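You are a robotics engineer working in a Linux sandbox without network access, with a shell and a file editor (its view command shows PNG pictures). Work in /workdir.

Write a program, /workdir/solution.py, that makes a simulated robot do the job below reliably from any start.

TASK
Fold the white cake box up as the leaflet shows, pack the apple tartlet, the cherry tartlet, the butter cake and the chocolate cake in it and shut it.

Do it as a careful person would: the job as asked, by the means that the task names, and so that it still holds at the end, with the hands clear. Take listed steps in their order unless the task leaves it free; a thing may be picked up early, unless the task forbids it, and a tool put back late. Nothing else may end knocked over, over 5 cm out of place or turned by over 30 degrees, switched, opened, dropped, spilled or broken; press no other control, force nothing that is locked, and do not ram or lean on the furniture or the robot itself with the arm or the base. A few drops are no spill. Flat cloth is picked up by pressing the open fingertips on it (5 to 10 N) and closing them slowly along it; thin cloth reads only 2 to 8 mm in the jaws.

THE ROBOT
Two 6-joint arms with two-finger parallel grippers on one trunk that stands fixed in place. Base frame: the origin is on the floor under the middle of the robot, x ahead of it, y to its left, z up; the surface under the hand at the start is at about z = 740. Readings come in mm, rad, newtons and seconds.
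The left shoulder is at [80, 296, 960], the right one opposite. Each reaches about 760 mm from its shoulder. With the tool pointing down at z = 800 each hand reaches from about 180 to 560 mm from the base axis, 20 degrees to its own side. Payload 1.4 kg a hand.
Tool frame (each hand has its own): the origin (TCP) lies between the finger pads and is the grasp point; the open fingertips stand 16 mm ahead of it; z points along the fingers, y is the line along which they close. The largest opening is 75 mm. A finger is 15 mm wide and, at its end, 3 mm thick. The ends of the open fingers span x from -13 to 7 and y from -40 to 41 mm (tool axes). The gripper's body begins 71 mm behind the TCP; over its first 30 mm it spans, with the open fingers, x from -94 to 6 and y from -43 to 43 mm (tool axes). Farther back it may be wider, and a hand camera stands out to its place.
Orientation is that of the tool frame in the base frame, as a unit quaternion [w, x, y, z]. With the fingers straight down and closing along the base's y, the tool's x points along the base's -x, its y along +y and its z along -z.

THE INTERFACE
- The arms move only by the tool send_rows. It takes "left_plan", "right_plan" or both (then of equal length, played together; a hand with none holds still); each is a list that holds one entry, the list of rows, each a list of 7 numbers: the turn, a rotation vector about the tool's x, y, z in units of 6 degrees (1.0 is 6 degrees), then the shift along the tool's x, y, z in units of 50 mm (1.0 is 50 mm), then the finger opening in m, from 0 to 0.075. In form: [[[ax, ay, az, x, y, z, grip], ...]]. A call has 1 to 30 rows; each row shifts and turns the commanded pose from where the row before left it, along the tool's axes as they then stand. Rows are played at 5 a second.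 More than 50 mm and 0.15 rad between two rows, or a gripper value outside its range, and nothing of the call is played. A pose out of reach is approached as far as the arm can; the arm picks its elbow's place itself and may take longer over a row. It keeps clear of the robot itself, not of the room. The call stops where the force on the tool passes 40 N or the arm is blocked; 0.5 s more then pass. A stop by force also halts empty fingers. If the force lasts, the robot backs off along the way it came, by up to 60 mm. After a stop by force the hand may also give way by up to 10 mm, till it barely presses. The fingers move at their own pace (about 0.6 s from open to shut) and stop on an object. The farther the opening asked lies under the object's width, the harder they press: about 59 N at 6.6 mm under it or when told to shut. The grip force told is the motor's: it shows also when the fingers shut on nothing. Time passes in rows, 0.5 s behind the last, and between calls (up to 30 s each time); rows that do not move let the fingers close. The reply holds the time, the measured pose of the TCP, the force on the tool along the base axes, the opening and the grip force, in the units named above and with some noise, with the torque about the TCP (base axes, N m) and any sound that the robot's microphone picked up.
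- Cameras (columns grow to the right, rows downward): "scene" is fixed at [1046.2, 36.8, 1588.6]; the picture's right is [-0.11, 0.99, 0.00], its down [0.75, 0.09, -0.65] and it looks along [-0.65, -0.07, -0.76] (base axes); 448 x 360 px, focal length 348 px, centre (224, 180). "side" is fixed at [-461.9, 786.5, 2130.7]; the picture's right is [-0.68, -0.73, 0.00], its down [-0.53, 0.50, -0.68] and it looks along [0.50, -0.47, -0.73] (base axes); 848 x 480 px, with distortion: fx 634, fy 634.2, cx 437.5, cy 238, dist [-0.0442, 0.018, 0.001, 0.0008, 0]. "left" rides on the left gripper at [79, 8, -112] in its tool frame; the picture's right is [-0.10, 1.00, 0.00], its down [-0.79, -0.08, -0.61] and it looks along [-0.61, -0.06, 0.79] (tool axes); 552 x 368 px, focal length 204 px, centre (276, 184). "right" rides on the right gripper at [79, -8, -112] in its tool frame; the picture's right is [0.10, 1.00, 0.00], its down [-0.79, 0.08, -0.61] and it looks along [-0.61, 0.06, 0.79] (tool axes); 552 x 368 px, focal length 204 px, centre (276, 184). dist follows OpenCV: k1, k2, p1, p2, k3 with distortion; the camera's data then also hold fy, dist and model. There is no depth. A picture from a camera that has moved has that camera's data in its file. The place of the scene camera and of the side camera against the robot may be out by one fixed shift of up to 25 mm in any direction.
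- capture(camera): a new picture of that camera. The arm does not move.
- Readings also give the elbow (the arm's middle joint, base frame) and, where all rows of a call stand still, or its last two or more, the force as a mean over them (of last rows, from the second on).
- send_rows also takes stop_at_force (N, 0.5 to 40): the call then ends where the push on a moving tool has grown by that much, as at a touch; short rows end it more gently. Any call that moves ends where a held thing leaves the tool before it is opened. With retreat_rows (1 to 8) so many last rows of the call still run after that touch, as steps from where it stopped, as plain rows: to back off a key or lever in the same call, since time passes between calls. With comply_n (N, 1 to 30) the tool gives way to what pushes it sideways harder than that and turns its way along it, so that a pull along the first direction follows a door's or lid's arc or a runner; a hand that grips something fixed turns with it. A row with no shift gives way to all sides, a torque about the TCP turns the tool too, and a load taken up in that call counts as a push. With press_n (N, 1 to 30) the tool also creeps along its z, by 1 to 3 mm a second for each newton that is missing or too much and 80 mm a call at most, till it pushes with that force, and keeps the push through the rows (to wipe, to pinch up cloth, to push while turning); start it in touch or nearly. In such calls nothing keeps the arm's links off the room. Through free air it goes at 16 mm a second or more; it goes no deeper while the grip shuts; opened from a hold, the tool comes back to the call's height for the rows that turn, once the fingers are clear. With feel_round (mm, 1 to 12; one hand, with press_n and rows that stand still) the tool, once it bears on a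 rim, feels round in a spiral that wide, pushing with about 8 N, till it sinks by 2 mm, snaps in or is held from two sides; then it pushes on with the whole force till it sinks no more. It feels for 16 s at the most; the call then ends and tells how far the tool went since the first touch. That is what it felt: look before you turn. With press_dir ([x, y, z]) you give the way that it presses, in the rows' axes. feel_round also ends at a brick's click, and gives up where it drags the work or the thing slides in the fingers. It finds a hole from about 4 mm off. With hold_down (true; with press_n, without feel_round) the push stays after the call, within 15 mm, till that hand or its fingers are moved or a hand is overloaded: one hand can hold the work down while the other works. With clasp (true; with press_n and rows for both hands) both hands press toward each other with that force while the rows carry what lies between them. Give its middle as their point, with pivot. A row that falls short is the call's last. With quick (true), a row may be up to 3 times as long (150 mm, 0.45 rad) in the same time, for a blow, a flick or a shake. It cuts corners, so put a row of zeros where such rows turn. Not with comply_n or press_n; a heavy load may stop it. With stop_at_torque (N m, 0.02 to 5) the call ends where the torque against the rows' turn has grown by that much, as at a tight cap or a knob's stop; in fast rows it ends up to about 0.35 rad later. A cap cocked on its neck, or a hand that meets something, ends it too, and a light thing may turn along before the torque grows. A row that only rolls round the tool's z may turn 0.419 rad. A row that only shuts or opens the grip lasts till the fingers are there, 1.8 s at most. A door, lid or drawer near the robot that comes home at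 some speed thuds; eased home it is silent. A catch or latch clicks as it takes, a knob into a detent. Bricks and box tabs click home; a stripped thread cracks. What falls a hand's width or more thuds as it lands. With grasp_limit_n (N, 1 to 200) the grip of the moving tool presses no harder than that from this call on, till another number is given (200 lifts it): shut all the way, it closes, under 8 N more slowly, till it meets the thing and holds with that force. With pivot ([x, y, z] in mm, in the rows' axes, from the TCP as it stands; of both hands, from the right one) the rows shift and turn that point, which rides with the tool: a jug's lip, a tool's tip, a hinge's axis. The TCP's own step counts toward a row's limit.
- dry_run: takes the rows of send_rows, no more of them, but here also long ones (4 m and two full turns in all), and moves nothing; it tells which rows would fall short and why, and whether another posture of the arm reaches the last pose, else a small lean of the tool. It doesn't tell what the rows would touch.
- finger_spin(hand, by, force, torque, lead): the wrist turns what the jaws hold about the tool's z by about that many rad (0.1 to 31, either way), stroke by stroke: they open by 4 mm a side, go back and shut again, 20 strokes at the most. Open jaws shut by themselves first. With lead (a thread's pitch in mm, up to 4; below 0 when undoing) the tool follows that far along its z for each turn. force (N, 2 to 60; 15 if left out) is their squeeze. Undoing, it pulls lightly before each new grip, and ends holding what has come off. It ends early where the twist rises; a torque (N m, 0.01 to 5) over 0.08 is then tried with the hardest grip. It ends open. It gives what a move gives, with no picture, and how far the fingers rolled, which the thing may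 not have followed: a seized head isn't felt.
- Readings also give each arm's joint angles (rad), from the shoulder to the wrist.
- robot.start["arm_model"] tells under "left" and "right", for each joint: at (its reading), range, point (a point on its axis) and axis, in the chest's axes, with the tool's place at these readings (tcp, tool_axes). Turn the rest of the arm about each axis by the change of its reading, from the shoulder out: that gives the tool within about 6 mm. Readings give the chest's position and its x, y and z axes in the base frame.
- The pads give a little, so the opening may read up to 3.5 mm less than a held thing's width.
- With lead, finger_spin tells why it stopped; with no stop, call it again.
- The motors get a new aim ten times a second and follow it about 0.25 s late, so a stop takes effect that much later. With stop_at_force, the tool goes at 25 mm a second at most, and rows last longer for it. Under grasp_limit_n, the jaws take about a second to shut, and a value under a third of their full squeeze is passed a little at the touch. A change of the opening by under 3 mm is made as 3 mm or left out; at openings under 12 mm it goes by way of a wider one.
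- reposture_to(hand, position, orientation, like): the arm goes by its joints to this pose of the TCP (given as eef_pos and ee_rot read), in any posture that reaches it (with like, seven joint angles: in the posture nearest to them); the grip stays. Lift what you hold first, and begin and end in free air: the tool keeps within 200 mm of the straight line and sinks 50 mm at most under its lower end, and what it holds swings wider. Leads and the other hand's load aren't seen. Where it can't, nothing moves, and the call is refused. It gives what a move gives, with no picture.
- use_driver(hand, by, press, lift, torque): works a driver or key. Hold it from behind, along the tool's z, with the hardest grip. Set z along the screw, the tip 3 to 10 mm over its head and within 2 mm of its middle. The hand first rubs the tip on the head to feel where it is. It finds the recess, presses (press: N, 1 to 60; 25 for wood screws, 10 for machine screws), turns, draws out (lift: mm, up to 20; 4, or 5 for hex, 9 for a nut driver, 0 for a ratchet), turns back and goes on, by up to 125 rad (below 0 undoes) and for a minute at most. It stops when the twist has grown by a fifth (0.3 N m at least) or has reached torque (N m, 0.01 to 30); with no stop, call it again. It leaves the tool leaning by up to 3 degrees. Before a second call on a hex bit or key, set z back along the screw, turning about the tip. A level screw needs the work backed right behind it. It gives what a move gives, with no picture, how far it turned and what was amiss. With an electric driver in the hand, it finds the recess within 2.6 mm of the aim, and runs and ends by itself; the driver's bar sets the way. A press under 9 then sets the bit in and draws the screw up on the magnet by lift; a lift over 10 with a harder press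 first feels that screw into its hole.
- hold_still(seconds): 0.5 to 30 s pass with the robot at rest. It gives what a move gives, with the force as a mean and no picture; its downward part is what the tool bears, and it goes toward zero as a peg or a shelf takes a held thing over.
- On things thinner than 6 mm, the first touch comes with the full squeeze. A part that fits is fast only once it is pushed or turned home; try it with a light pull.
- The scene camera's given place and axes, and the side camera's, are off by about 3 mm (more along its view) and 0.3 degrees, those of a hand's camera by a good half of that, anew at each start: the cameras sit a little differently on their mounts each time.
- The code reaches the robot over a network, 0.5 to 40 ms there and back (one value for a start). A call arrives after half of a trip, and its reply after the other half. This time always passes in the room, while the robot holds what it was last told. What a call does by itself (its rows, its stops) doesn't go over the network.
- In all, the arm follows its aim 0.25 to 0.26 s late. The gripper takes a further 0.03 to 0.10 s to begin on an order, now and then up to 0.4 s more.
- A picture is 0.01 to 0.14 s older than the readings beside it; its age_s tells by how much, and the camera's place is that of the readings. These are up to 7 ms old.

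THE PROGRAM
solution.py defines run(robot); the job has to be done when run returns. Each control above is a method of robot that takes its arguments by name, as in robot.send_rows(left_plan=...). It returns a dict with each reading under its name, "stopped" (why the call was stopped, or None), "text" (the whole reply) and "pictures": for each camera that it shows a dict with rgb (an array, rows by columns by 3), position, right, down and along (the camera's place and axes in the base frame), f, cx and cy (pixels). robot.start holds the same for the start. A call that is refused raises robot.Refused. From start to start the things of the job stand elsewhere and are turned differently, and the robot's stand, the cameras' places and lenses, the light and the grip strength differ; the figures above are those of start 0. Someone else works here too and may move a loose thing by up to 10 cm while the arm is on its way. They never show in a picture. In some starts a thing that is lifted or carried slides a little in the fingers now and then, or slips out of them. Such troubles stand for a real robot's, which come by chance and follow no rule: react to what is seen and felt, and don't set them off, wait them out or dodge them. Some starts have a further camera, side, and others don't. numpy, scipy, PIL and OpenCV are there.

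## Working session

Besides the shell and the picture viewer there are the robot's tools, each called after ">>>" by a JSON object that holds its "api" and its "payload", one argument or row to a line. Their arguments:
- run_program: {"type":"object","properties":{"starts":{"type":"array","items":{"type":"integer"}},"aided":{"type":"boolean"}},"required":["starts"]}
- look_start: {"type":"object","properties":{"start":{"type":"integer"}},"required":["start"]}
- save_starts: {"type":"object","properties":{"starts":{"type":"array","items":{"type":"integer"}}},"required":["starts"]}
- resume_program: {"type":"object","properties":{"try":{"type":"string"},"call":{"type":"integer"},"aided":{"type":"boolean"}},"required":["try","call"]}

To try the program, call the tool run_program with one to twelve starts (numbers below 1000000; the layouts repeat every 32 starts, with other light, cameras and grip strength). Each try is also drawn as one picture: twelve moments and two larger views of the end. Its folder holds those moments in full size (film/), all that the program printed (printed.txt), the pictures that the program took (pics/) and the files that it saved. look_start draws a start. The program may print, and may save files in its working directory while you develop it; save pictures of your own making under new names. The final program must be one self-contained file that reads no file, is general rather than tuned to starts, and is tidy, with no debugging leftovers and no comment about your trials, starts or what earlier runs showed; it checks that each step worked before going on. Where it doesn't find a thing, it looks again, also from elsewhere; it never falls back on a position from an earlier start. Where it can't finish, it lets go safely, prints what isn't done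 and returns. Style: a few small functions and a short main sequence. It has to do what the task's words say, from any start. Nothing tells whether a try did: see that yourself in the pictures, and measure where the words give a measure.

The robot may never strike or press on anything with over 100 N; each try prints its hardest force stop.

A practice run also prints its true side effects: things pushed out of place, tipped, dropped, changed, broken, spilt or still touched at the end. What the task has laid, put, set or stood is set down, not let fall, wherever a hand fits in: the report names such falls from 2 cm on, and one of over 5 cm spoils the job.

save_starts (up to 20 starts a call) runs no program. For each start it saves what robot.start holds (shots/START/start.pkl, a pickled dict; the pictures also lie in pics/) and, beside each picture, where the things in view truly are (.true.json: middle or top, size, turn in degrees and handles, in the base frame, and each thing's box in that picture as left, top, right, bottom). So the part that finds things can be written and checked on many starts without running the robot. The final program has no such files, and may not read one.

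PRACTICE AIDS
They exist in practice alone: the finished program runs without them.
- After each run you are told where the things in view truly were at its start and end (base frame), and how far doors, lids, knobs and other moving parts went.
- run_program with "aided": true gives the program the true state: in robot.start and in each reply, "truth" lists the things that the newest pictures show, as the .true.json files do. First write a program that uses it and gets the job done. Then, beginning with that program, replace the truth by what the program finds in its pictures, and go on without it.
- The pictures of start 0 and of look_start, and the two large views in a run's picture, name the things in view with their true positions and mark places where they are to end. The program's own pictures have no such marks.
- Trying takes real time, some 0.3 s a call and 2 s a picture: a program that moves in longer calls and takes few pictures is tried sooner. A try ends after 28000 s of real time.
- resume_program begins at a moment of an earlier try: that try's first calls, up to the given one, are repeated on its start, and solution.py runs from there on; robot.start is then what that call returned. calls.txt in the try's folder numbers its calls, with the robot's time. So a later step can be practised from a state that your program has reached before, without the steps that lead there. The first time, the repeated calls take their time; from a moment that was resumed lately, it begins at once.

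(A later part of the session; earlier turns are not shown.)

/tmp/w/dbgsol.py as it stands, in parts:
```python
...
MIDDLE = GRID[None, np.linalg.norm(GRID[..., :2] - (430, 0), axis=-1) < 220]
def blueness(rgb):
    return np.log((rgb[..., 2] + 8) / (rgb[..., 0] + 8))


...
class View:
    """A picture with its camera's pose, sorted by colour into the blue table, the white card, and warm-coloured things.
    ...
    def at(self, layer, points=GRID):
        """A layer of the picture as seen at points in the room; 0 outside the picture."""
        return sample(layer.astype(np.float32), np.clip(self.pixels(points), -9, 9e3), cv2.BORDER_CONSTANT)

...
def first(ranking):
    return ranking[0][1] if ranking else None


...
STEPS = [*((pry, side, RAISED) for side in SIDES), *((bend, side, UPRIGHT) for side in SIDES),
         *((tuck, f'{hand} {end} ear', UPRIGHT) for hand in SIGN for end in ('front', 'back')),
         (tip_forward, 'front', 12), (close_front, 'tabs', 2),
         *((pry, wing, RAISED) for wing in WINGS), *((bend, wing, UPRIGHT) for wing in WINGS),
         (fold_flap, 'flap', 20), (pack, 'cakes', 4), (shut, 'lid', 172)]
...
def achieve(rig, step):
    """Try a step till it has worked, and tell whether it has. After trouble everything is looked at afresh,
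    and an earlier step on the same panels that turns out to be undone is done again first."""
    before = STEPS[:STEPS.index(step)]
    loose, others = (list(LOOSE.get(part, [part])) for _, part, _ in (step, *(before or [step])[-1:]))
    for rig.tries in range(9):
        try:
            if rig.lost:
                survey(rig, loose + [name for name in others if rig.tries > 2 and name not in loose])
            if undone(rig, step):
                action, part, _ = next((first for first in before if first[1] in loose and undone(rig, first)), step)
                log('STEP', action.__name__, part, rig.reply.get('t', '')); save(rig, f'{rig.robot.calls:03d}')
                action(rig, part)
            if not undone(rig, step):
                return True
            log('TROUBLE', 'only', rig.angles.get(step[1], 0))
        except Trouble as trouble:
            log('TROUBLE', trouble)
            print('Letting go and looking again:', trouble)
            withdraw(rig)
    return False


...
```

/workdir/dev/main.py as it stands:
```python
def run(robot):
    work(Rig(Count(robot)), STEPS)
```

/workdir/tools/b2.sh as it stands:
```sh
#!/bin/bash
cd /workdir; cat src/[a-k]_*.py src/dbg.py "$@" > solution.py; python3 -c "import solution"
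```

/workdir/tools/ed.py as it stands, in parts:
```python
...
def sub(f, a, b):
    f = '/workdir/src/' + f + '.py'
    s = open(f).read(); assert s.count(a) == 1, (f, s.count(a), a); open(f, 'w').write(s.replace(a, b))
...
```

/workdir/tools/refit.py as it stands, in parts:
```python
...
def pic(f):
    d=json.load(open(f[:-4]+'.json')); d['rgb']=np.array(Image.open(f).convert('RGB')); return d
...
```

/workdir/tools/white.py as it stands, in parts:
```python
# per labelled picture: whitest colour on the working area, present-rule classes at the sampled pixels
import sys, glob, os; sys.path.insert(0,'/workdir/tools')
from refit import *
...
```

```bash
cd /workdir && python3 - <<'E'
import sys; sys.path.insert(0,'/workdir/tools')
from ed import *
sub('k_main','''    and an earlier step on the same panels that turns out to be undone is done again first."""
    before = STEPS[:STEPS.index(step)]
''','''    and while the box is empty, an earlier step on the same panels that turns out to be undone is done again first."""
    before = [] if rig.angles.get('cakes') else STEPS[:STEPS.index(step)]
''')
E
cat src/[a-k]_*.py src/dbg.py > /tmp/w/dbgsol.py; cat > /tmp/w/ext.py <<'E'
import sys; sys.path[:0]=['/tmp/w','/workdir/tools']
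from refit import *
R=[]
for s in list(range(5000,5099))+[3316]:
    r=[]
    for cam in('left','right'):
        v=View(pic(f'shots/{s}/pics/000_{cam}.png')); m=v.at(v.rgb,MIDDLE)[0]; b=blueness(m[m.min(1)>50])
        r.append((blueness(v.white),v.white.min(),np.mean((b>.1)&(b<.25))/(np.mean(b>.1)+.01)))
    r=np.array(r); r=r[r[:,1]>0.8*r[:,1].max()]
    R.append((s,s%32,*np.round([r[:,0].min(),r[:,0].max(),r[:,1].min(),r[:,1].max(),r[:,2].max()],2).tolist()))
for name,k,sg in(('warm',2,1),('cool',3,-1),('dark',4,1),('bright',5,-1),('glare',6,-1)):
    print(name,[(r[0],r[1],r[k]) for r in sorted(R,key=lambda r:sg*r[k])[:8]])
E
python3 /tmp/w/ext.py; cat src/g_plan.py
```

```text
warm [(3316, 20, -0.24), (5010, 18, -0.15), (5033, 9, -0.15), (5078, 22, -0.15), (5001, 9, -0.14), (5005, 13, -0.14), (5073, 17, -0.14), (5041, 17, -0.13)]
cool [(5044, 20, 0.14), (5043, 19, 0.08), (5047, 23, 0.07), (5056, 0, 0.07), (5004, 12, 0.06), (5012, 20, 0.06), (5013, 21, 0.06), (5017, 25, 0.06)]
dark [(5045, 21, 139.45), (5038, 14, 143.1), (5031, 7, 145.15), (5093, 5, 157.55), (5043, 19, 160.09), (5002, 10, 160.75), (5001, 9, 162.19), (5018, 26, 165.56)]
bright [(5052, 28, 254.99), (5020, 28, 254.81), (5061, 5, 254.29), (5000, 8, 249.7), (5057, 1, 245.47), (5012, 20, 244.25), (5025, 1, 241.93), (5007, 15, 241.39)]
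glare [(5086, 30, 0.25), (3316, 20, 0.25), (5052, 28, 0.23), (5064, 8, 0.23), (5034, 10, 0.19), (5088, 0, 0.19), (5039, 15, 0.15), (5066, 10, 0.15)]


STRADDLE = 34.0
KEEPS = 0.59  # The part of its greatest bend that a crease keeps.
DOUBLE = 'front', 'top', 'inner', 'right front ear', 'left front ear'


def facing(normal, along, lean, flip):
    """A tool orientation that closes along normal and points along the other direction, leaned round normal."""
    y = flip * unit(normal)
    z = turn(unit(normal), lean) @ unit(along - y * (y @ along))
    return np.c_[np.cross(y, z), y, z]


def first(ranking):
    return ranking[0][1] if ranking else None


def steer(rig, arm, rows, **options):
    """Play rows of a pose and a push, both in the box's frame, and perhaps an opening."""
    poses, pushes, *widths = zip(*rows)
    rig.move(arm, [rig.box @ T for T in poses], *widths, push=np.array(pushes) @ rig.box[:3, :3].T, **options)


def pressing(rig, spots, force, option):
    """Ways for the other hand's shut fingers to hold the box down on the table at one of the spots,
    well away from what the option raises."""
    arm, blocks = rig.other(option[0]), np.unique(np.vstack([station[2][0] for station in option[2][::2]]), axis=0)
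    wide, now = blocks.copy(), rig.scene()
    wide[np.abs(wide[:, 2, 2]) < 0.97, :, 4] += 7
    scene, places = (blocks, wide), apply(rig.box, np.c_[spots, np.full(len(spots), 3)])
    turns = [(lean, arm.leaning(places.mean(0), lean, yaw, way)) for lean, step in ((0, 45), (20, 45), (35, 45), (44, 15))
             for way in (0, -35, 35, -75, 75)[:1 + lean] for yaw in range(-90, 91, step)]
    leans, poses = map(np.array, zip(*((lean, tool_at(place + 5 * abs(R[2, 0]) * Z, R)) for place in places for lean, R in turns)))
    for lean, T, able in zip(leans, poses, np.minimum(force, arm.strength(arm.joints(poses), -Z))):
        if able > 0.75 * force and rig.inland(apply(T, TIP)) > 8:
            stations = [(pose(45 * Z) @ T, 0, now), (pose(6 * Z) @ T, 0, scene, -able * Z)]
            yield arm, np.interp(lean, (0, 35, 44), (0, 1.75, 6)) + force - able, stations, inv(rig.box) @ T, able


def best_pair(rig, options, holds, least, misfit=lambda option, hold: 0):
    """The best option for one hand that leaves room for one of the holds of the other, and that hold."""
    best, top, known, swept = None, -np.inf, {}, {}
    for score, option in rig.ranked(options, least=least)[:16]:
        arm, own = option[0], rig.swept(option)
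        if arm not in known:
            known[arm] = rig.ranked((hold for hold in holds(option) if hold[0] is not arm), least=least)
        for other, hold in known[arm]:
            bound, cost = min(score, other - option[1]) - misfit(option, hold), option[1] + hold[1] + misfit(option, hold)
            if bound > top + 1:
                if id(hold) not in swept:
                    swept[id(hold)] = rig.swept(hold)
                balls, sent = swept[id(hold)]
                margin = apart(balls, own[0]) - 15
                if margin >= least and min(bound, margin - cost) > top and apart(sent, own[1]) > 18:
                    best, top = (option, hold), min(bound, margin - cost)
    return best


def let_go(rig):
    """Lift the hand that holds the box down, as far as the other arm leaves room."""
    arm, rig.holder = rig.holder, None
    if arm:
        rig.go(arm, arm.true(arm.aim))
        with contextlib.suppress(Trouble):
            rig.go(arm, pose(45 * Z) @ arm.true(arm.aim))


def held_down(rig, what, ways, spots, force, wishes, states=(), crease=NO_PUSH):
    """Pick one of the ways to do a step, and let the other hand hold the box down at one of the spots.
    A push square to a crease would turn the box unless the hold is in line with it."""
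    holds = functools.partial(pressing, rig, spots, force)
    misfit = lambda *pair: abs(np.subtract(*(apply(way[2][-1][0], TIP) for way in pair)) @ rig.box[:3, :3] @ crease) / 6
    option, (holder, _, _, G, force) = arrange(rig, what, lambda least: best_pair(rig, ways(), holds, least, misfit), wishes, states)
    rig.make_room(option[0])
    rig.travel(holder, pose(45 * Z) @ rig.box @ G, 0)
    rig.look(holder)
    rig.holder = holder
    steer(rig, holder, [(pose(up * Z) @ G, NO_PUSH) for up in (35, 25, 16, 9, 4, 1, 0)]
          + [(G, -part * force * Z) for part in (0.1, 0.25, 0.45, 0.6, 0.7)])
    # The rest of the push is welcome, but the robot may not allow it.
    if not rig.play({holder: [(holder.aim, 0, -part * force * Z) for part in (0.85, 1)]}) and rig.reply['stopped']:
        raise Trouble('the hold gave way')
    return option


def pinching(rig, panel, spots, leans, states, now=None, width=STRADDLE):
    """Ways to pinch a panel and follow it through the states. Shutting the fingers twists it to the first of them."""
    now, words = now or rig.angles, panel.split()
    ahead, parts = abs(states[0].get(panel, 0) - now.get(panel, 0)), DOUBLE if panel == 'front' else [panel]
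    mirror = [SIGN.get(words[0], 1), -1 if 'front' in words else 1, 1]
    picks = [states[k] for k in np.unique(np.linspace(0, len(states) - 1, 6).astype(int))]
    frames = [(panel_poses(rig.box, state)[panel], rig.scene(parts, **state)) for state in picks]
    now, scene = panel_poses(rig.box, now)[panel], rig.scene(parts, **now)
    square_on, width = np.cross(PANELS[panel][2], Z), width + 0.5 * ahead
    for spot, lean, flip in itertools.product(spots, leans, (1, -1)):
        spot = np.r_[spot, 0][:3] * mirror
        G = tool_at(spot, facing(Z, square_on, lean, flip))
        T = tool_at(apply(now, spot), (frames[0][0] @ G)[:3, :3])
        stations = [(backed(T, by), width, scene) for by in (45, 0)] + [(P @ G, 3, scene) for P, scene in frames]
        for arm in rig.arms:
            yield arm, ahead / 8, stations, panel, G, states


def pinch(rig, grasp, look=True):
    """Come up to a panel, look where it is, and shut the fingers on it."""
    arm, _, stations, panel, G, states = grasp
    rig.travel(arm, *stations[0][:2])
    if look:
        rig.look(arm)
    spot = apply(panel_poses(rig.box, rig.angles)[panel] @ G, TIP)
    twisted = {**rig.angles, panel: max(rig.angles.get(panel, 0), states[0].get(panel, 0))}
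    end = panel_poses(rig.box, twisted)[panel] @ G
    T = tool_at(spot, end[:3, :3])
    shut = line(T, end, 6)
    rig.move(arm, line(arm.true(arm.aim), backed(T, 35)) + line(backed(T, 35), T, 8))
    rig.move(arm, shut + shut[-1:] * 3, np.r_[np.linspace(arm.grip, 14, len(shut)), 0, 0, 0]); peek(rig, 'pinched', arm)
    if arm.width < 1:
        # In shade an ear may not show, so the other end of its range is tried next.
        if 'ear' in panel and rig.angles[panel] < 20:
            rig.expect({panel: -35 * (rig.angles[panel] > -15)}, 8)
        raise Trouble(f'missed the {panel}')
    rig.angles, arm.bite = twisted, inv(panel_poses(rig.box, twisted)[panel]) @ arm.true()


def follow(rig, grasp, *stops, push=NO_PUSH, helper=None):
    """Take the pinched panel through the stops. A push given as a number is square to the lid."""
    states = sweep(rig.angles, *stops)
    frames = [panel_poses(rig.box, state) for state in states]
    push = np.array([push * F['lid'][:3, 2] for F in frames]) if np.isscalar(push) else push
    rig.together({way[0]: ([F[way[3]] @ way[4] for F in frames], None, force)
                  for way, force in ((grasp, push), (helper, -0.5 * push - 2 * Z)) if way})
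    rig.angles = states[-1]


def carried(rig, grasp):
    """Update the box's place and pitch from where the hand that pinches it has got to."""
    arm, _, _, panel, _, _ = grasp
    poses = panel_poses(rig.box, rig.angles)
    floor = arm.true() @ inv(arm.bite) @ inv(poses[panel]) @ poses['floor']
    yaw = np.degrees(np.arctan2(floor[1, 0], floor[0, 0]))
    rig.place = np.r_[(apply(floor, -74 * Y) + turn(Z, yaw) @ (74 * Y))[:2], rig.place[2] + wrap(yaw - rig.place[2])]
    pitched = {'pitch': np.degrees(np.arcsin(floor[2, 1]))} if rig.angles.get('pitch') else {}
    rig.angles = {name: a for name, a in rig.angles.items() if name not in MOVES} | pitched


def release(rig, arm, width=STRADDLE):
    T = arm.true(arm.aim)
    rig.move(arm, [T] * 2 + line(T, backed(T, 45)), width)


PLACES = np.array(list(itertools.product(range(280, 561, 20), range(-200, 201, 25), range(-180, 180, 10))), float)


def stretched(places):
    """Places (x, y, yaw) as points that lie as far apart as the box has to move between them."""
    x, y, yaw = np.transpose(places)
    return np.c_[x, y, 130 * np.cos(np.radians(yaw)), 130 * np.sin(np.radians(yaw))]


def contour(state):
    """Points along the rims of all panels, as balls in the box's frame."""
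    return dots(np.vstack([apply(T, RIMS[name][0][::3]) for name, T in panel_poses(np.eye(4), state).items()]))


def free(rig, places, least):
    """At which places the blank lies well on the table and clear of the things round it.
    Near its own place it may be as close to them as now."""
    balls, things, places = contour(rig.angles), [*STAND, *rig.tall, *rig.low], np.r_[[rig.place], places]
    gaps = np.array([min(room(moved(on_table(*place), balls), things), rig.inland(place) - 45) for place in places])
    return (gaps > np.minimum(least, gaps[0] - 2 + 0.1 * cdist(stretched(places), stretched(places[:1]))[:, 0]))[1:]


def handles(rig):
    return [side for side in SIDES if rig.angles.get(side, 0) > 60]


def way_to(rig, wishes, good):
    """A chain of free places back to the box's own from one that is good, if there is one near those wished for or their mirror images."""
    places = PLACES if handles(rig) else np.unique(PLACES * (1, 1, 0), axis=0) + (0, 0, rig.place[2])
    places = np.r_[[rig.place], places[free(rig, places, 12)]]
    points, wishes = stretched(places), stretched(wishes + [(x, -y, -180 - yaw) for x, y, yaw in wishes])
    far, before = dijkstra(KDTree(points).sparse_distance_matrix(KDTree(points), 42), indices=0, return_predecessors=True)
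    order = np.argsort(0.15 * far + cdist(points, wishes, 'seuclidean', V=(1, 3, 1, 1)).min(1))
    try:
        for k in [k for k in order if 0 < far[k] < np.inf][:400]:
            rig.place = places[k]
            if good():
                return places[list(itertools.takewhile(bool, itertools.accumulate(before, lambda k, _: before[k], initial=k)))]
    finally:
        rig.place = places[0]
    return []


def shifted(rig, place):
    dx, dy = (inv(rig.box) @ on_table(*place))[:2, 3]
    return {'dx': dx, 'dy': dy, 'spin': wrap(place[2] - rig.place[2])}


def dragging(rig, states):
    """Ways to take a side along through the states and to let it go."""
    for side in handles(rig):
        for arm, cost, stations, *rest in pinching(rig, side, [(116, y) for y in (-35, 0, 35)], range(-40, 41, 10), states):
            yield arm, cost, stations + [(backed(stations[-1][0], 35), *stations[-1][1:])], *rest


def drag(rig, grasp, goal):
    pinch(rig, grasp)
    follow(rig, grasp, shifted(rig, goal))
    carried(rig, grasp)
    release(rig, grasp[0])
    rig.look(grasp[0], (4, 2)); peek(rig, 'moved', grasp[0])


def sliding(rig, states):
    """Ways for the open fingertips to lie on the middle of the flat blank while it goes through the states."""
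    ends, scene = [apply(panel_poses(rig.box, state)['floor'], [0, 40, SKIN]) for state in (states[0], states[-1])], rig.scene(PANELS)
    for arm, lean, yaw in itertools.product(rig.arms, (0, 10, 20, 30, 40), (0, -30, 30)):
        R = arm.leaning(ends[0], lean, yaw, yaw)
        yield arm, lean / 10, [(tool_at(end + (up + 5 * abs(R[2, 0])) * Z, R), 70, scene) for end in ends for up in (45, 0)]


def slide(rig, option, goal):
    arm, _, ((above, *_), (start, *_), (away, *_), (end, *_)) = option
    rig.travel(arm, above, 70)
    rig.look(arm)
    rig.go(arm, start, step=7)
    rig.move(arm, [start] * 4, push=np.outer((3, 6, 10, 14), -Z))
    rig.go(arm, end, push=5 * unit((end - start)[:3, 3]) - 14 * Z, step=5); peek(rig, 'slid', arm)
    rig.go(arm, end)
    rig.go(arm, away)
    rig.place = goal
    sight(rig, arm, (), [])


def shift(rig, chain):
    """Move the box straight to the first place of the chain that it can be brought to. Returns the places before that."""
    ways, move = (dragging, drag) if handles(rig) else (sliding, slide)
    for n, goal in enumerate(chain):
        states = sweep(rig.angles, shifted(rig, goal))
        between = np.linspace(rig.place, np.r_[goal[:2], rig.place[2] + states[-1]['spin']], len(states))
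        if (n + 1 == len(chain) or free(rig, between, 6).all()) and (way := first(rig.ranked(ways(rig, states)))):
            log('plan move', rig.place.round(), goal)
            rig.make_room(rig.other(way[0]))
            move(rig, way, goal)
            return chain[:n]
    raise Trouble('no way to move the box')


def arrange(rig, what, plan, wishes, states=()):
    """The plan for a step, after moving the box if there is none where it is now, or no room for the states that it goes through.
    A plan is asked for with the least margin that it must have."""
    swept = np.vstack([NO_LOAD] + [contour({**rig.angles, **state}) for state in states[::3]])
    roomy = lambda least: room(moved(rig.box, swept[swept[:, 2] > 20]), [*STAND, *rig.tall]) > 10 + 2 * least
    for now, there in ((0, 2), (-2, 4), (-3, 0), (-4, -2), (-6, -2)):
        if found := roomy(now) and plan(now):
            log('plan', what, *[(o[0].name, round(o[1], 1)) for o in ([found] if isinstance(found[0], Arm) else found) if len(o) > 3])
            return found
        chain = way_to(rig, wishes, lambda: roomy(there) and plan(there))
        while len(chain):
            chain = shift(rig, chain)
    raise Trouble(f'no way to {what}')
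```

```bash
cd /workdir && tools/b2.sh dev/main.py && timeout 500 python3 tools/dry.py 20 9 2>&1 | tail -8
```

```text
20: ok sim 1163s cpu 16s moves 6 
9: ok sim 1214s cpu 19s moves 8 
```

>>> {"api": "run_program", "payload": {
  "starts": [3316,5010,5033,5078,5044,5045,5038,5052,5061,5086,5064,5018],
  "aided": true
}}

```text
start 3316: the program ran to its end; ended at 1458 s after 682 calls; force stops 0; side effects: none; picture: runs/090_start3316/film.png
truly, at the start (base frame, mm): white cake box middle [403.0, 38.0, 741.0], turned -104.0 degrees; apple tartlet middle [360.0, 291.0, 757.0], turned 1.0 degrees; white cake box inside top [405.0, 38.0, 743.0], turned -104.0 degrees; cherry tartlet middle [359.0, 377.0, 757.0], turned 41.0 degrees; butter cake middle [294.0, -331.0, 757.0], turned -6.0 degrees; chocolate cake middle [380.0, -324.0, 757.0], turned 34.0 degrees; white cake box left front ear middle [333.0, 169.0, 741.0], turned to -0.0 degrees (shut 90.0, open 0.0); white cake box left side middle [430.0, 145.0, 741.0], turned to 0.0 degrees (shut 90.0, open 0.0); white cake box front wall middle [308.0, 62.0, 741.0], turned to -0.0 degrees (shut 90.0, open 0.0); white cake box wall top middle [282.0, 68.0, 741.0], turned to -0.0 degrees (shut 90.0, open 0.0); white cake box inner wall middle [257.0, 75.0, 741.0], turned to 0.0 degrees (shut 90.0, open 0.0); tartlet board middle [359.0, 334.0, 744.0], turned 1.0 degrees; white cake box left back ear middle [524.0, 122.0, 741.0], turned to 0.0 degrees (shut 90.0, open 0.0); white cake box right front ear middle [280.0, -44.0, 741.0], turned to -0.0 degrees (shut 90.0, open 0.0); white cake box back wall middle [498.0, 15.0, 741.0], turned to -0.0 degrees (shut 90.0, open 0.0); white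 cake box right side middle [377.0, -69.0, 741.0], turned to 0.0 degrees (shut 90.0, open 0.0)
truly, at the end (base frame, mm): white cake box middle [460.0, -2.0, 741.0], turned -1.0 degrees; apple tartlet middle [422.0, 28.0, 752.0], turned 19.0 degrees; white cake box inside top [460.0, -1.0, 743.0], turned -1.0 degrees; cherry tartlet middle [416.0, -24.0, 752.0], turned 111.0 degrees; butter cake middle [493.0, -32.0, 752.0], turned 34.0 degrees; chocolate cake middle [495.0, 27.0, 752.0], turned 86.0 degrees; tartlet board middle [359.0, 334.0, 744.0], turned 1.0 degrees; cake board middle [339.0, -329.0, 744.0], turned -86.0 degrees; white cake box left back ear middle [402.0, 70.0, 765.0], turned to 89.4 degrees (shut 90.0, open 0.0); white cake box left front ear middle [401.0, -72.0, 765.0], turned to 89.6 degrees (shut 90.0, open 0.0); white cake box wall top middle [458.0, -73.0, 789.0], turned to 90.4 degrees (shut 90.0, open 0.0); white cake box back wall middle [462.0, 73.0, 765.0], turned to 87.4 degrees (shut 90.0, open 0.0); white cake box front wall middle [458.0, -77.0, 765.0], turned to 89.4 degrees (shut 90.0, open 0.0); white cake box inner wall middle [458.0, -70.0, 765.0], turned to 90.1 degrees (shut 90.0, open 0.0); white cake box lid flap middle [459.0, -66.0, 767.0], turned to 84.5 degrees (shut 90.0, open 0.0); white cake box left lid wing middle [379.0, 4.0, 769.0], turned to 91.6 degrees (shut 90.0, open 0.0)
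truly, parts that move: white cake box left front ear turns from 90 (shut) to 0 (open) degrees: -0 at the start, -14.2 to 154.8 on the way, 89.6 at the end; white cake box left side turns from 90 (shut) to 0 (open) degrees: 0 at the start, 0 to 141.3 on the way, 89.4 at the end; white cake box front wall turns from 90 (shut) to 0 (open) degrees: -0 at the start, -3.1 to 90.8 on the way, 89.4 at the end; white cake box wall top turns from 90 (shut) to 0 (open) degrees: -0 at the start, -0.2 to 98.3 on the way, 90.4 at the end; white cake box inner wall turns from 90 (shut) to 0 (open) degrees: 0 at the start, 0 to 110.3 on the way, 90.1 at the end; white cake box left back ear turns from 90 (shut) to 0 (open) degrees: 0 at the start, -14.1 to 151.5 on the way, 89.4 at the end; white cake box right front ear turns from 90 (shut) to 0 (open) degrees: -0 at the start, -67.5 to 156 on the way, 89.6 at the end; white cake box back wall turns from 90 (shut) to 0 (open) degrees: -0 at the start, -8.3 to 90.6 on the way, 87.4 at the end
Letting go and looking again: the box is not as expected
Letting go and looking again: the box is not as expected

start 5010: the program ran to its end; ended at 1565 s after 717 calls; force stops 0; side effects: none; picture: runs/090_start5010/film.png
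truly, at the start (base frame, mm): white cake box middle [338.0, 122.0, 741.0], turned -99.0 degrees; apple tartlet middle [317.0, 435.0, 757.0], turned -167.0 degrees; white cake box inside top [340.0, 122.0, 743.0], turned -99.0 degrees; cherry tartlet middle [337.0, 352.0, 757.0], turned -127.0 degrees; butter cake middle [373.0, -150.0, 757.0], turned -115.0 degrees; chocolate cake middle [351.0, -233.0, 757.0], turned -75.0 degrees; white cake box right side middle [320.0, 13.0, 741.0], turned to 0.0 degrees (shut 90.0, open 0.0); white cake box right front ear middle [222.0, 30.0, 741.0], turned to -0.0 degrees (shut 90.0, open 0.0); white cake box right back ear middle [416.0, -2.0, 741.0], turned to 0.0 degrees (shut 90.0, open 0.0); white cake box left front ear middle [258.0, 247.0, 741.0], turned to -0.0 degrees (shut 90.0, open 0.0); white cake box front wall middle [242.0, 138.0, 741.0], turned to -0.0 degrees (shut 90.0, open 0.0); white cake box left side middle [356.0, 231.0, 741.0], turned to 0.0 degrees (shut 90.0, open 0.0); white cake box wall top middle [215.0, 143.0, 741.0], turned to -0.0 degrees (shut 90.0, open 0.0); cake board middle [362.0, -191.0, 744.0], turned 165.0 degrees; white cake box inner wall middle [189.0, 147.0, 741.0], turned to 0.0 degrees (shut 90.0, open 0.0); white cake box back wall middle [435.0, 106.0, 741.0], turned to -0.0 degrees (shut 90.0, open 0.0)
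truly, at the end (base frame, mm): white cake box middle [411.0, 8.0, 741.0], turned 1.0 degrees; apple tartlet middle [371.0, -24.0, 752.0], turned -150.0 degrees; cherry tartlet middle [371.0, 38.0, 752.0], turned -85.0 degrees; butter cake middle [445.0, 36.0, 752.0], turned -21.0 degrees; chocolate cake middle [449.0, -23.0, 752.0], turned -23.0 degrees; tartlet board middle [327.0, 393.0, 744.0], turned -167.0 degrees; cake board middle [362.0, -191.0, 744.0], turned 165.0 degrees; white cake box left back ear middle [350.0, 79.0, 765.0], turned to 89.4 degrees (shut 90.0, open 0.0); white cake box left front ear middle [354.0, -63.0, 765.0], turned to 89.6 degrees (shut 90.0, open 0.0); white cake box wall top middle [412.0, -63.0, 788.0], turned to 90.7 degrees (shut 90.0, open 0.0); white cake box back wall middle [411.0, 84.0, 765.0], turned to 87.4 degrees (shut 90.0, open 0.0); white cake box front wall middle [412.0, -66.0, 765.0], turned to 89.4 degrees (shut 90.0, open 0.0); white cake box inner wall middle [412.0, -59.0, 765.0], turned to 89.5 degrees (shut 90.0, open 0.0); white cake box lid flap middle [412.0, -55.0, 767.0], turned to 85.0 degrees (shut 90.0, open 0.0); white cake box right front ear middle [469.0, -62.0, 765.0], turned to 89.6 degrees (shut 90.0, open 0.0); white cake box left lid wing middle [329.0, 12.0, 769.0], turned to 87.7 degrees (shut 90.0, open 0.0)
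truly, parts that move: white cake box right side turns from 90 (shut) to 0 (open) degrees: 0 at the start, 0 to 141.9 on the way, 90.1 at the end; white cake box right front ear turns from 90 (shut) to 0 (open) degrees: -0 at the start, -15.9 to 150.8 on the way, 89.6 at the end; white cake box right back ear turns from 90 (shut) to 0 (open) degrees: 0 at the start, -15.9 to 156.1 on the way, 89.4 at the end; white cake box left front ear turns from 90 (shut) to 0 (open) degrees: -0 at the start, -20.2 to 153.5 on the way, 89.6 at the end; white cake box front wall turns from 90 (shut) to 0 (open) degrees: -0 at the start, -0.1 to 90.9 on the way, 89.4 at the end; white cake box left side turns from 90 (shut) to 0 (open) degrees: 0 at the start, 0 to 143.4 on the way, 89.4 at the end; white cake box wall top turns from 90 (shut) to 0 (open) degrees: -0 at the start, -0 to 98 on the way, 90.7 at the end; white cake box inner wall turns from 90 (shut) to 0 (open) degrees: 0 at the start, 0 to 109.7 on the way, 89.5 at the end
Letting go and looking again: the box is not as expected

start 5033: the program ran to its end; ended at 1518 s after 704 calls; force stops 0; side effects: none; picture: runs/090_start5033/film.png
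truly, at the start (base frame, mm): white cake box middle [408.0, -30.0, 741.0], turned -46.0 degrees; apple tartlet middle [275.0, 255.0, 757.0], turned -10.0 degrees; white cake box inside top [409.0, -29.0, 743.0], turned -46.0 degrees; cherry tartlet middle [290.0, 340.0, 757.0], turned 30.0 degrees; butter cake middle [400.0, -293.0, 757.0], turned -162.0 degrees; chocolate cake middle [324.0, -334.0, 757.0], turned -122.0 degrees; white cake box right front ear middle [412.0, -179.0, 741.0], turned to -0.0 degrees (shut 90.0, open 0.0); cake board middle [362.0, -314.0, 744.0], turned 118.0 degrees; white cake box inner wall middle [299.0, -135.0, 741.0], turned to 0.0 degrees (shut 90.0, open 0.0); white cake box wall top middle [318.0, -116.0, 741.0], turned to -0.0 degrees (shut 90.0, open 0.0); white cake box front wall middle [337.0, -98.0, 741.0], turned to -0.0 degrees (shut 90.0, open 0.0); white cake box left side middle [332.0, 49.0, 741.0], turned to 0.0 degrees (shut 90.0, open 0.0); white cake box right side middle [484.0, -110.0, 741.0], turned to 0.0 degrees (shut 90.0, open 0.0); white cake box left front ear middle [260.0, -20.0, 741.0], turned to -0.0 degrees (shut 90.0, open 0.0); white cake box left back ear middle [403.0, 116.0, 741.0], turned to 0.0 degrees (shut 90.0, open 0.0); tartlet board middle [283.0, 298.0, 744.0], turned -10.0 degrees
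truly, at the end (base frame, mm): white cake box middle [458.0, 2.0, 741.0], turned 0.0 degrees; apple tartlet middle [422.0, 33.0, 752.0], turned 21.0 degrees; white cake box inside top [458.0, 4.0, 743.0], turned 0.0 degrees; cherry tartlet middle [421.0, -21.0, 752.0], turned 62.0 degrees; butter cake middle [491.0, 36.0, 752.0], turned -116.0 degrees; chocolate cake middle [491.0, -24.0, 752.0], turned 8.0 degrees; tartlet board middle [283.0, 298.0, 744.0], turned -10.0 degrees; cake board middle [362.0, -314.0, 744.0], turned 118.0 degrees; white cake box left back ear middle [398.0, 73.0, 765.0], turned to 89.4 degrees (shut 90.0, open 0.0); white cake box left front ear middle [401.0, -69.0, 765.0], turned to 89.6 degrees (shut 90.0, open 0.0); white cake box wall top middle [459.0, -69.0, 789.0], turned to 89.7 degrees (shut 90.0, open 0.0); white cake box back wall middle [458.0, 78.0, 765.0], turned to 87.4 degrees (shut 90.0, open 0.0); white cake box front wall middle [459.0, -72.0, 765.0], turned to 89.4 degrees (shut 90.0, open 0.0); white cake box inner wall middle [459.0, -65.0, 765.0], turned to 90.8 degrees (shut 90.0, open 0.0); white cake box lid flap middle [459.0, -61.0, 766.0], turned to 84.4 degrees (shut 90.0, open 0.0); white cake box left lid wing middle [377.0, 6.0, 769.0], turned to 90.4 degrees (shut 90.0, open 0.0)
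truly, parts that move: white cake box right front ear turns from 90 (shut) to 0 (open) degrees: -0 at the start, -12.4 to 155.3 on the way, 89.6 at the end; white cake box inner wall turns from 90 (shut) to 0 (open) degrees: 0 at the start, 0 to 109.8 on the way, 90.8 at the end; white cake box wall top turns from 90 (shut) to 0 (open) degrees: -0 at the start, -0.1 to 98.2 on the way, 89.7 at the end; white cake box front wall turns from 90 (shut) to 0 (open) degrees: -0 at the start, -2.4 to 91.9 on the way, 89.4 at the end; white cake box left side turns from 90 (shut) to 0 (open) degrees: 0 at the start, 0 to 146.6 on the way, 89.4 at the end; white cake box right side turns from 90 (shut) to 0 (open) degrees: 0 at the start, 0 to 140.4 on the way, 90.2 at the end; white cake box left front ear turns from 90 (shut) to 0 (open) degrees: -0 at the start, -27.9 to 155.7 on the way, 89.6 at the end; white cake box left back ear turns from 90 (shut) to 0 (open) degrees: 0 at the start, -27.9 to 150.9 on the way, 89.4 at the end

start 5078: the program ran to its end; ended at 1445 s after 680 calls; force stops 0; side effects: none; picture: runs/090_start5078/film.png
truly, at the start (base frame, mm): white cake box middle [386.0, 13.0, 741.0], turned 69.0 degrees; apple tartlet middle [351.0, 392.0, 757.0], turned 172.0 degrees; white cake box inside top [385.0, 13.0, 743.0], turned 69.0 degrees; cherry tartlet middle [339.0, 307.0, 757.0], turned -148.0 degrees; butter cake middle [303.0, -265.0, 757.0], turned -69.0 degrees; chocolate cake middle [348.0, -339.0, 757.0], turned -29.0 degrees; white cake box left side middle [346.0, -90.0, 741.0], turned to 0.0 degrees (shut 90.0, open 0.0); white cake box right back ear middle [336.0, 151.0, 741.0], turned to 0.0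 degrees (shut 90.0, open 0.0); white cake box left back ear middle [256.0, -54.0, 741.0], turned to 0.0 degrees (shut 90.0, open 0.0); white cake box right lid wing middle [243.0, 176.0, 741.0], turned to 0.0 degrees (shut 90.0, open 0.0); white cake box right side middle [427.0, 115.0, 741.0], turned to 0.0 degrees (shut 90.0, open 0.0); white cake box left front ear middle [439.0, -126.0, 741.0], turned to -0.0 degrees (shut 90.0, open 0.0); white cake box back wall middle [295.0, 49.0, 741.0], turned to -0.0 degrees (shut 90.0, open 0.0); tartlet board middle [345.0, 350.0, 744.0], turned 172.0 degrees; white cake box left lid wing middle [170.0, -9.0, 741.0], turned to 0.0 degrees (shut 90.0, open 0.0); white cake box lid middle [209.0, 82.0, 741.0], turned to -0.0 degrees (shut 90.0, open 0.0)
truly, at the end (base frame, mm): white cake box middle [447.0, 0.0, 741.0], turned -1.0 degrees; apple tartlet middle [409.0, 34.0, 752.0], turned 96.0 degrees; white cake box inside top [447.0, 2.0, 743.0], turned -1.0 degrees; cherry tartlet middle [411.0, -21.0, 752.0], turned -66.0 degrees; butter cake middle [483.0, 33.0, 752.0], turned 32.0 degrees; tartlet board middle [345.0, 350.0, 744.0], turned 172.0 degrees; cake board middle [326.0, -302.0, 744.0], turned -149.0 degrees; white cake box left back ear middle [388.0, 72.0, 765.0], turned to 89.4 degrees (shut 90.0, open 0.0); white cake box wall top middle [445.0, -71.0, 788.0], turned to 90.8 degrees (shut 90.0, open 0.0); white cake box back wall middle [448.0, 75.0, 765.0], turned to 87.4 degrees (shut 90.0, open 0.0); white cake box front wall middle [445.0, -74.0, 765.0], turned to 89.4 degrees (shut 90.0, open 0.0); white cake box inner wall middle [445.0, -67.0, 765.0], turned to 89.6 degrees (shut 90.0, open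 0.0); white cake box lid flap middle [445.0, -63.0, 767.0], turned to 84.5 degrees (shut 90.0, open 0.0); white cake box left lid wing middle [365.0, 6.0, 769.0], turned to 89.8 degrees (shut 90.0, open 0.0); white cake box left side middle [360.0, 2.0, 765.0], turned to 89.7 degrees (shut 90.0, open 0.0); white cake box right front ear middle [502.0, -72.0, 765.0], turned to 89.6 degrees (shut 90.0, open 0.0)
truly, parts that move: white cake box left side turns from 90 (shut) to 0 (open) degrees: 0 at the start, 0 to 145.1 on the way, 89.7 at the end; white cake box right back ear turns from 90 (shut) to 0 (open) degrees: 0 at the start, -28.3 to 150.9 on the way, 89.4 at the end; white cake box left back ear turns from 90 (shut) to 0 (open) degrees: 0 at the start, -24.8 to 155.6 on the way, 89.4 at the end; white cake box right lid wing turns from 90 (shut) to 0 (open) degrees: 0 at the start, 0 to 165.1 on the way, 97 at the end; white cake box right side turns from 90 (shut) to 0 (open) degrees: 0 at the start, 0 to 146.9 on the way, 89.9 at the end; white cake box left front ear turns from 90 (shut) to 0 (open) degrees: -0 at the start, -24.8 to 151.1 on the way, 89.6 at the end; white cake box back wall turns from 90 (shut) to 0 (open) degrees: -0 at the start, -8.2 to 90.5 on the way, 87.4 at the end; white cake box left lid wing turns from 90 (shut) to 0 (open) degrees: 0 at the start, 0 to 153.2 on the way, 89.8 at the end

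start 5044: the program ran to its end; ended at 1387 s after 662 calls; force stops 0; side effects: none; picture: runs/090_start5044/film.png
truly, at the start (base frame, mm): white cake box middle [403.0, 38.0, 741.0], turned -104.0 degrees; apple tartlet middle [360.0, 291.0, 757.0], turned 1.0 degrees; white cake box inside top [405.0, 38.0, 743.0], turned -104.0 degrees; cherry tartlet middle [359.0, 377.0, 757.0], turned 41.0 degrees; butter cake middle [294.0, -331.0, 757.0], turned -6.0 degrees; chocolate cake middle [380.0, -324.0, 757.0], turned 34.0 degrees; white cake box right front ear middle [280.0, -44.0, 741.0], turned to -0.0 degrees (shut 90.0, open 0.0); white cake box right side middle [377.0, -69.0, 741.0], turned to 0.0 degrees (shut 90.0, open 0.0); white cake box left front ear middle [333.0, 169.0, 741.0], turned to -0.0 degrees (shut 90.0, open 0.0); white cake box wall top middle [282.0, 68.0, 741.0], turned to -0.0 degrees (shut 90.0, open 0.0); white cake box inner wall middle [257.0, 75.0, 741.0], turned to 0.0 degrees (shut 90.0, open 0.0); white cake box front wall middle [308.0, 62.0, 741.0], turned to -0.0 degrees (shut 90.0, open 0.0); white cake box right back ear middle [471.0, -92.0, 741.0], turned to 0.0 degrees (shut 90.0, open 0.0); white cake box left side middle [430.0, 145.0, 741.0], turned to 0.0 degrees (shut 90.0, open 0.0); cake board middle [337.0, -328.0, 744.0], turned -86.0 degrees; tartlet board middle [359.0, 334.0, 744.0], turned 1.0 degrees
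truly, at the end (base frame, mm): white cake box middle [463.0, -9.0, 741.0], turned -1.0 degrees; apple tartlet middle [430.0, 23.0, 752.0], turned 21.0 degrees; cherry tartlet middle [420.0, -33.0, 752.0], turned 111.0 degrees; butter cake middle [497.0, -40.0, 752.0], turned 171.0 degrees; chocolate cake middle [499.0, 21.0, 752.0], turned 87.0 degrees; tartlet board middle [359.0, 334.0, 744.0], turned 1.0 degrees; cake board middle [337.0, -328.0, 744.0], turned -86.0 degrees; white cake box left front ear middle [404.0, -78.0, 765.0], turned to 89.6 degrees (shut 90.0, open 0.0); white cake box left back ear middle [405.0, 63.0, 765.0], turned to 89.4 degrees (shut 90.0, open 0.0); white cake box wall top middle [461.0, -80.0, 789.0], turned to 89.9 degrees (shut 90.0, open 0.0); white cake box front wall middle [461.0, -83.0, 765.0], turned to 89.4 degrees (shut 90.0, open 0.0); white cake box inner wall middle [461.0, -77.0, 765.0], turned to 90.5 degrees (shut 90.0, open 0.0); white cake box back wall middle [465.0, 66.0, 765.0], turned to 87.4 degrees (shut 90.0, open 0.0); white cake box lid flap middle [461.0, -72.0, 767.0], turned to 84.5 degrees (shut 90.0, open 0.0); white cake box right front ear middle [518.0, -81.0, 765.0], turned to 89.6 degrees (shut 90.0, open 0.0); white cake box left side middle [376.0, -7.0, 765.0], turned to 89.4 degrees (shut 90.0, open 0.0)
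truly, parts that move: white cake box right front ear turns from 90 (shut) to 0 (open) degrees: -0 at the start, -30.2 to 151.1 on the way, 89.6 at the end; white cake box right side turns from 90 (shut) to 0 (open) degrees: 0 at the start, 0 to 147.3 on the way, 90.4 at the end; white cake box left front ear turns from 90 (shut) to 0 (open) degrees: -0 at the start, -12.8 to 154.1 on the way, 89.6 at the end; white cake box wall top turns from 90 (shut) to 0 (open) degrees: -0 at the start, -0.1 to 97.4 on the way, 89.9 at the end; white cake box inner wall turns from 90 (shut) to 0 (open) degrees: 0 at the start, 0 to 108.6 on the way, 90.5 at the end; white cake box front wall turns from 90 (shut) to 0 (open) degrees: -0 at the start, -0.1 to 90.6 on the way, 89.4 at the end; white cake box right back ear turns from 90 (shut) to 0 (open) degrees: 0 at the start, -30.2 to 156.2 on the way, 89.4 at the end; white cake box left side turns from 90 (shut) to 0 (open) degrees: 0 at the start, 0 to 140.6 on the way, 89.4 at the end
Letting go and looking again: the box is not as expected

start 5045: the program ran to its end; ended at 1479 s after 688 calls; force stops 0; side effects: none; picture: runs/090_start5045/film.png
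truly, at the start (base frame, mm): white cake box middle [520.0, 147.0, 741.0], turned 79.0 degrees; apple tartlet middle [630.0, 418.0, 757.0], turned 76.0 degrees; white cake box inside top [518.0, 147.0, 743.0], turned 79.0 degrees; cherry tartlet middle [547.0, 439.0, 757.0], turned 116.0 degrees; butter cake middle [438.0, -338.0, 757.0], turned 60.0 degrees; chocolate cake middle [468.0, -258.0, 757.0], turned 100.0 degrees; cake board middle [453.0, -298.0, 744.0], turned -20.0 degrees; white cake box lid flap middle [247.0, 201.0, 741.0], turned to -0.0 degrees (shut 90.0, open 0.0); white cake box lid middle [333.0, 184.0, 741.0], turned to 0.0 degrees (shut 90.0, open 0.0); white cake box left lid wing middle [311.0, 87.0, 741.0], turned to 0.0 degrees (shut 90.0, open 0.0); white cake box right lid wing middle [350.0, 282.0, 741.0], turned to 0.0 degrees (shut 90.0, open 0.0); white cake box back wall middle [424.0, 166.0, 741.0], turned to -0.0 degrees (shut 90.0, open 0.0); white cake box left back ear middle [403.0, 58.0, 741.0], turned to 0.0 degrees (shut 90.0, open 0.0); white cake box right back ear middle [446.0, 274.0, 741.0], turned to 0.0 degrees (shut 90.0, open 0.0); white cake box left side middle [498.0, 39.0, 741.0], turned to 0.0 degrees (shut 90.0, open 0.0); white cake box right side middle [541.0, 255.0, 741.0], turned to 0.0 degrees (shut 90.0, open 0.0)
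truly, at the end (base frame, mm): white cake box middle [456.0, 2.0, 741.0], turned 1.0 degrees; apple tartlet middle [490.0, -26.0, 752.0], turned 149.0 degrees; white cake box inside top [456.0, 4.0, 743.0], turned 1.0 degrees; cherry tartlet middle [421.0, 33.0, 752.0], turned 180.0 degrees; butter cake middle [421.0, -27.0, 752.0], turned 136.0 degrees; chocolate cake middle [491.0, 31.0, 752.0], turned -157.0 degrees; cake board middle [453.0, -298.0, 744.0], turned -20.0 degrees; tartlet board middle [588.0, 429.0, 744.0], turned 76.0 degrees; white cake box left front ear middle [399.0, -70.0, 765.0], turned to 89.6 degrees (shut 90.0, open 0.0); white cake box left back ear middle [395.0, 72.0, 765.0], turned to 89.4 degrees (shut 90.0, open 0.0); white cake box wall top middle [457.0, -69.0, 789.0], turned to 89.2 degrees (shut 90.0, open 0.0); white cake box front wall middle [457.0, -72.0, 765.0], turned to 89.4 degrees (shut 90.0, open 0.0); white cake box back wall middle [455.0, 77.0, 765.0], turned to 87.8 degrees (shut 90.0, open 0.0); white cake box inner wall middle [457.0, -66.0, 765.0], turned to 91.1 degrees (shut 90.0, open 0.0); white cake box lid flap middle [457.0, -61.0, 767.0], turned to 85.3 degrees (shut 90.0, open 0.0); white cake box left side middle [369.0, 1.0, 765.0], turned to 89.3 degrees (shut 90.0, open 0.0)
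truly, parts that move: white cake box lid flap turns from 90 (shut) to 0 (open) degrees: -0 at the start, -5 to 122.9 on the way, 85.3 at the end; white cake box lid turns from 90 (shut) to 0 (open) degrees: 0 at the start, -2.8 to 93.2 on the way, 93.2 at the end; white cake box left lid wing turns from 90 (shut) to 0 (open) degrees: 0 at the start, 0 to 153.6 on the way, 90.8 at the end; white cake box right lid wing turns from 90 (shut) to 0 (open) degrees: 0 at the start, 0 to 163.8 on the way, 96.6 at the end; white cake box back wall turns from 90 (shut) to 0 (open) degrees: -0 at the start, -12.5 to 90.6 on the way, 87.8 at the end; white cake box left back ear turns from 90 (shut) to 0 (open) degrees: 0 at the start, -16 to 155.2 on the way, 89.4 at the end; white cake box right back ear turns from 90 (shut) to 0 (open) degrees: 0 at the start, -70.7 to 154.7 on the way, 89.5 at the end; white cake box left side turns from 90 (shut) to 0 (open) degrees: 0 at the start, 0 to 141.9 on the way, 89.3 at the end
Letting go and looking again: the box is not as expected

start 5038: the program ran to its end; ended at 1391 s after 639 calls; force stops 0; side effects: none; picture: runs/090_start5038/film.png
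truly, at the start (base frame, mm): white cake box middle [416.0, 178.0, 741.0], turned -73.0 degrees; apple tartlet middle [404.0, 394.0, 757.0], turned 62.0 degrees; white cake box inside top [418.0, 179.0, 743.0], turned -73.0 degrees; cherry tartlet middle [328.0, 434.0, 757.0], turned 102.0 degrees; butter cake middle [415.0, -206.0, 757.0], turned 65.0 degrees; chocolate cake middle [437.0, -123.0, 757.0], turned 105.0 degrees; white cake box right front ear middle [354.0, 44.0, 741.0], turned to -0.0 degrees (shut 90.0, open 0.0); white cake box inner wall middle [272.0, 133.0, 741.0], turned to 0.0 degrees (shut 90.0, open 0.0); white cake box wall top middle [297.0, 141.0, 741.0], turned to -0.0 degrees (shut 90.0, open 0.0); white cake box front wall middle [323.0, 149.0, 741.0], turned to -0.0 degrees (shut 90.0, open 0.0); cake board middle [426.0, -164.0, 744.0], turned -15.0 degrees; white cake box left front ear middle [288.0, 254.0, 741.0], turned to -0.0 degrees (shut 90.0, open 0.0); white cake box right side middle [449.0, 73.0, 741.0], turned to 0.0 degrees (shut 90.0, open 0.0); white cake box left side middle [383.0, 284.0, 741.0], turned to 0.0 degrees (shut 90.0, open 0.0); tartlet board middle [366.0, 414.0, 744.0], turned 62.0 degrees; white cake box left back ear middle [476.0, 312.0, 741.0], turned to 0.0 degrees (shut 90.0, open 0.0)
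truly, at the end (base frame, mm): white cake box middle [400.0, 27.0, 741.0], turned -9.0 degrees; apple tartlet middle [371.0, 67.0, 752.0], turned 26.0 degrees; cherry tartlet middle [363.0, 8.0, 752.0], turned -58.0 degrees; butter cake middle [439.0, 53.0, 752.0], turned 78.0 degrees; chocolate cake middle [428.0, -7.0, 752.0], turned 134.0 degrees; tartlet board middle [337.0, 422.0, 744.0], turned 49.0 degrees; cake board middle [426.0, -164.0, 744.0], turned -15.0 degrees; white cake box left back ear middle [352.0, 106.0, 765.0], turned to 89.4 degrees (shut 90.0, open 0.0); white cake box back wall middle [412.0, 101.0, 765.0], turned to 87.4 degrees (shut 90.0, open 0.0); white cake box wall top middle [389.0, -44.0, 789.0], turned to 88.8 degrees (shut 90.0, open 0.0); white cake box left front ear middle [332.0, -35.0, 765.0], turned to 89.6 degrees (shut 90.0, open 0.0); white cake box front wall middle [389.0, -47.0, 765.0], turned to 89.4 degrees (shut 90.0, open 0.0); white cake box inner wall middle [390.0, -40.0, 765.0], turned to 91.6 degrees (shut 90.0, open 0.0); white cake box left lid wing middle [321.0, 43.0, 769.0], turned to 92.3 degrees (shut 90.0, open 0.0); white cake box lid flap middle [390.0, -36.0, 767.0], turned to 84.9 degrees (shut 90.0, open 0.0); white cake box left side middle [314.0, 40.0, 765.0], turned to 89.3 degrees (shut 90.0, open 0.0)
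truly, parts that move: white cake box right front ear turns from 90 (shut) to 0 (open) degrees: -0 at the start, -18.4 to 156 on the way, 89.6 at the end; white cake box inner wall turns from 90 (shut) to 0 (open) degrees: 0 at the start, 0 to 108 on the way, 91.6 at the end; white cake box wall top turns from 90 (shut) to 0 (open) degrees: -0 at the start, -0.1 to 97.7 on the way, 88.8 at the end; white cake box front wall turns from 90 (shut) to 0 (open) degrees: -0 at the start, -1.7 to 91.2 on the way, 89.4 at the end; white cake box left front ear turns from 90 (shut) to 0 (open) degrees: -0 at the start, -14.9 to 155.8 on the way, 89.6 at the end; white cake box right side turns from 90 (shut) to 0 (open) degrees: 0 at the start, 0 to 142.7 on the way, 90.2 at the end; white cake box left side turns from 90 (shut) to 0 (open) degrees: 0 at the start, 0 to 141.6 on the way, 89.3 at the end; white cake box left back ear turns from 90 (shut) to 0 (open) degrees: 0 at the start, -14.8 to 151.6 on the way, 89.4 at the end

start 5052: the program ran to its end; ended at 1408 s after 674 calls; force stops 0; side effects: none; picture: runs/090_start5052/film.png
truly, at the start (base frame, mm): white cake box middle [449.0, 65.0, 741.0], turned -108.0 degrees; apple tartlet middle [496.0, 427.0, 757.0], turned -86.0 degrees; white cake box inside top [450.0, 64.0, 743.0], turned -108.0 degrees; cherry tartlet middle [581.0, 434.0, 757.0], turned -46.0 degrees; butter cake middle [556.0, -252.0, 757.0], turned -102.0 degrees; chocolate cake middle [552.0, -338.0, 757.0], turned -62.0 degrees; cake board middle [554.0, -295.0, 744.0], turned 178.0 degrees; tartlet board middle [539.0, 430.0, 744.0], turned -86.0 degrees; white cake box left front ear middle [388.0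, 200.0, 741.0], turned to -0.0 degrees (shut 90.0, open 0.0)
truly, at the end (base frame, mm): white cake box middle [450.0, 7.0, 741.0], turned 1.0 degrees; apple tartlet middle [415.0, 37.0, 752.0], turned -87.0 degrees; white cake box inside top [450.0, 9.0, 743.0], turned 1.0 degrees; cherry tartlet middle [415.0, -24.0, 752.0], turned 37.0 degrees; butter cake middle [486.0, 35.0, 752.0], turned -110.0 degrees; chocolate cake middle [489.0, -24.0, 752.0], turned 105.0 degrees; tartlet board middle [539.0, 430.0, 744.0], turned -86.0 degrees; cake board middle [554.0, -295.0, 744.0], turned 178.0 degrees; white cake box left front ear middle [394.0, -65.0, 765.0], turned to 89.6 degrees (shut 90.0, open 0.0); white cake box left back ear middle [388.0, 77.0, 765.0], turned to 89.4 degrees (shut 90.0, open 0.0); white cake box wall top middle [451.0, -64.0, 789.0], turned to 88.2 degrees (shut 90.0, open 0.0); white cake box front wall middle [452.0, -67.0, 765.0], turned to 89.4 degrees (shut 90.0, open 0.0); white cake box inner wall middle [451.0, -60.0, 766.0], turned to 90.9 degrees (shut 90.0, open 0.0); white cake box back wall middle [448.0, 82.0, 765.0], turned to 87.4 degrees (shut 90.0, open 0.0); white cake box lid flap middle [451.0, -56.0, 767.0], turned to 86.0 degrees (shut 90.0, open 0.0); white cake box right front ear middle [509.0, -62.0, 765.0], turned to 89.6 degrees (shut 90.0, open 0.0)
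truly, parts that move: white cake box left front ear turns from 90 (shut) to 0 (open) degrees: -0 at the start, -68.3 to 153.3 on the way, 89.6 at the end; white cake box right front ear turns from 90 (shut) to 0 (open) degrees: -0 at the start, -20.1 to 155.7 on the way, 89.6 at the end; white cake box right side turns from 90 (shut) to 0 (open) degrees: 0 at the start, 0 to 143.3 on the way, 89.9 at the end; white cake box right back ear turns from 90 (shut) to 0 (open) degrees: 0 at the start, -20 to 151.2 on the way, 89.4 at the end; white cake box right lid wing turns from 90 (shut) to 0 (open) degrees: 0 at the start, 0 to 155.1 on the way, 91.3 at the end; white cake box inner wall turns from 90 (shut) to 0 (open) degrees: 0 at the start, 0 to 109.1 on the way, 90.9 at the end; white cake box wall top turns from 90 (shut) to 0 (open) degrees: -0 at the start, -0.2 to 98.1 on the way, 88.2 at the end; white cake box front wall turns from 90 (shut) to 0 (open) degrees: -0 at the start, -14.8 to 90.6 on the way, 89.4 at the end

start 5061: the program ran to its end; ended at 1458 s after 684 calls; force stops 0; side effects: none; picture: runs/090_start5061/film.png
truly, at the start (base frame, mm): white cake box middle [402.0, 20.0, 741.0], turned -111.0 degrees; apple tartlet middle [459.0, 272.0, 757.0], turned -11.0 degrees; white cake box inside top [403.0, 20.0, 743.0], turned -111.0 degrees; cherry tartlet middle [475.0, 356.0, 757.0], turned 29.0 degrees; butter cake middle [408.0, -265.0, 757.0], turned 178.0 degrees; chocolate cake middle [323.0, -277.0, 757.0], turned -142.0 degrees; white cake box right side middle [362.0, -83.0, 741.0], turned to 0.0 degrees (shut 90.0, open 0.0); white cake box right front ear middle [269.0, -47.0, 741.0], turned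 to -0.0 degrees (shut 90.0, open 0.0); white cake box right back ear middle [453.0, -117.0, 741.0], turned to 0.0 degrees (shut 90.0, open 0.0); cake board middle [365.0, -271.0, 744.0], turned 98.0 degrees; white cake box front wall middle [311.0, 55.0, 741.0], turned to -0.0 degrees (shut 90.0, open 0.0); white cake box left front ear middle [348.0, 159.0, 741.0], turned to -0.0 degrees (shut 90.0, open 0.0); white cake box wall top middle [285.0, 65.0, 741.0], turned to -0.0 degrees (shut 90.0, open 0.0); white cake box inner wall middle [261.0, 74.0, 741.0], turned to 0.0 degrees (shut 90.0, open 0.0); white cake box back wall middle [493.0, -15.0, 741.0], turned to -0.0 degrees (shut 90.0, open 0.0); white cake box right lid wing middle [546.0, -142.0, 741.0], turned to 0.0 degrees (shut 90.0, open 0.0)
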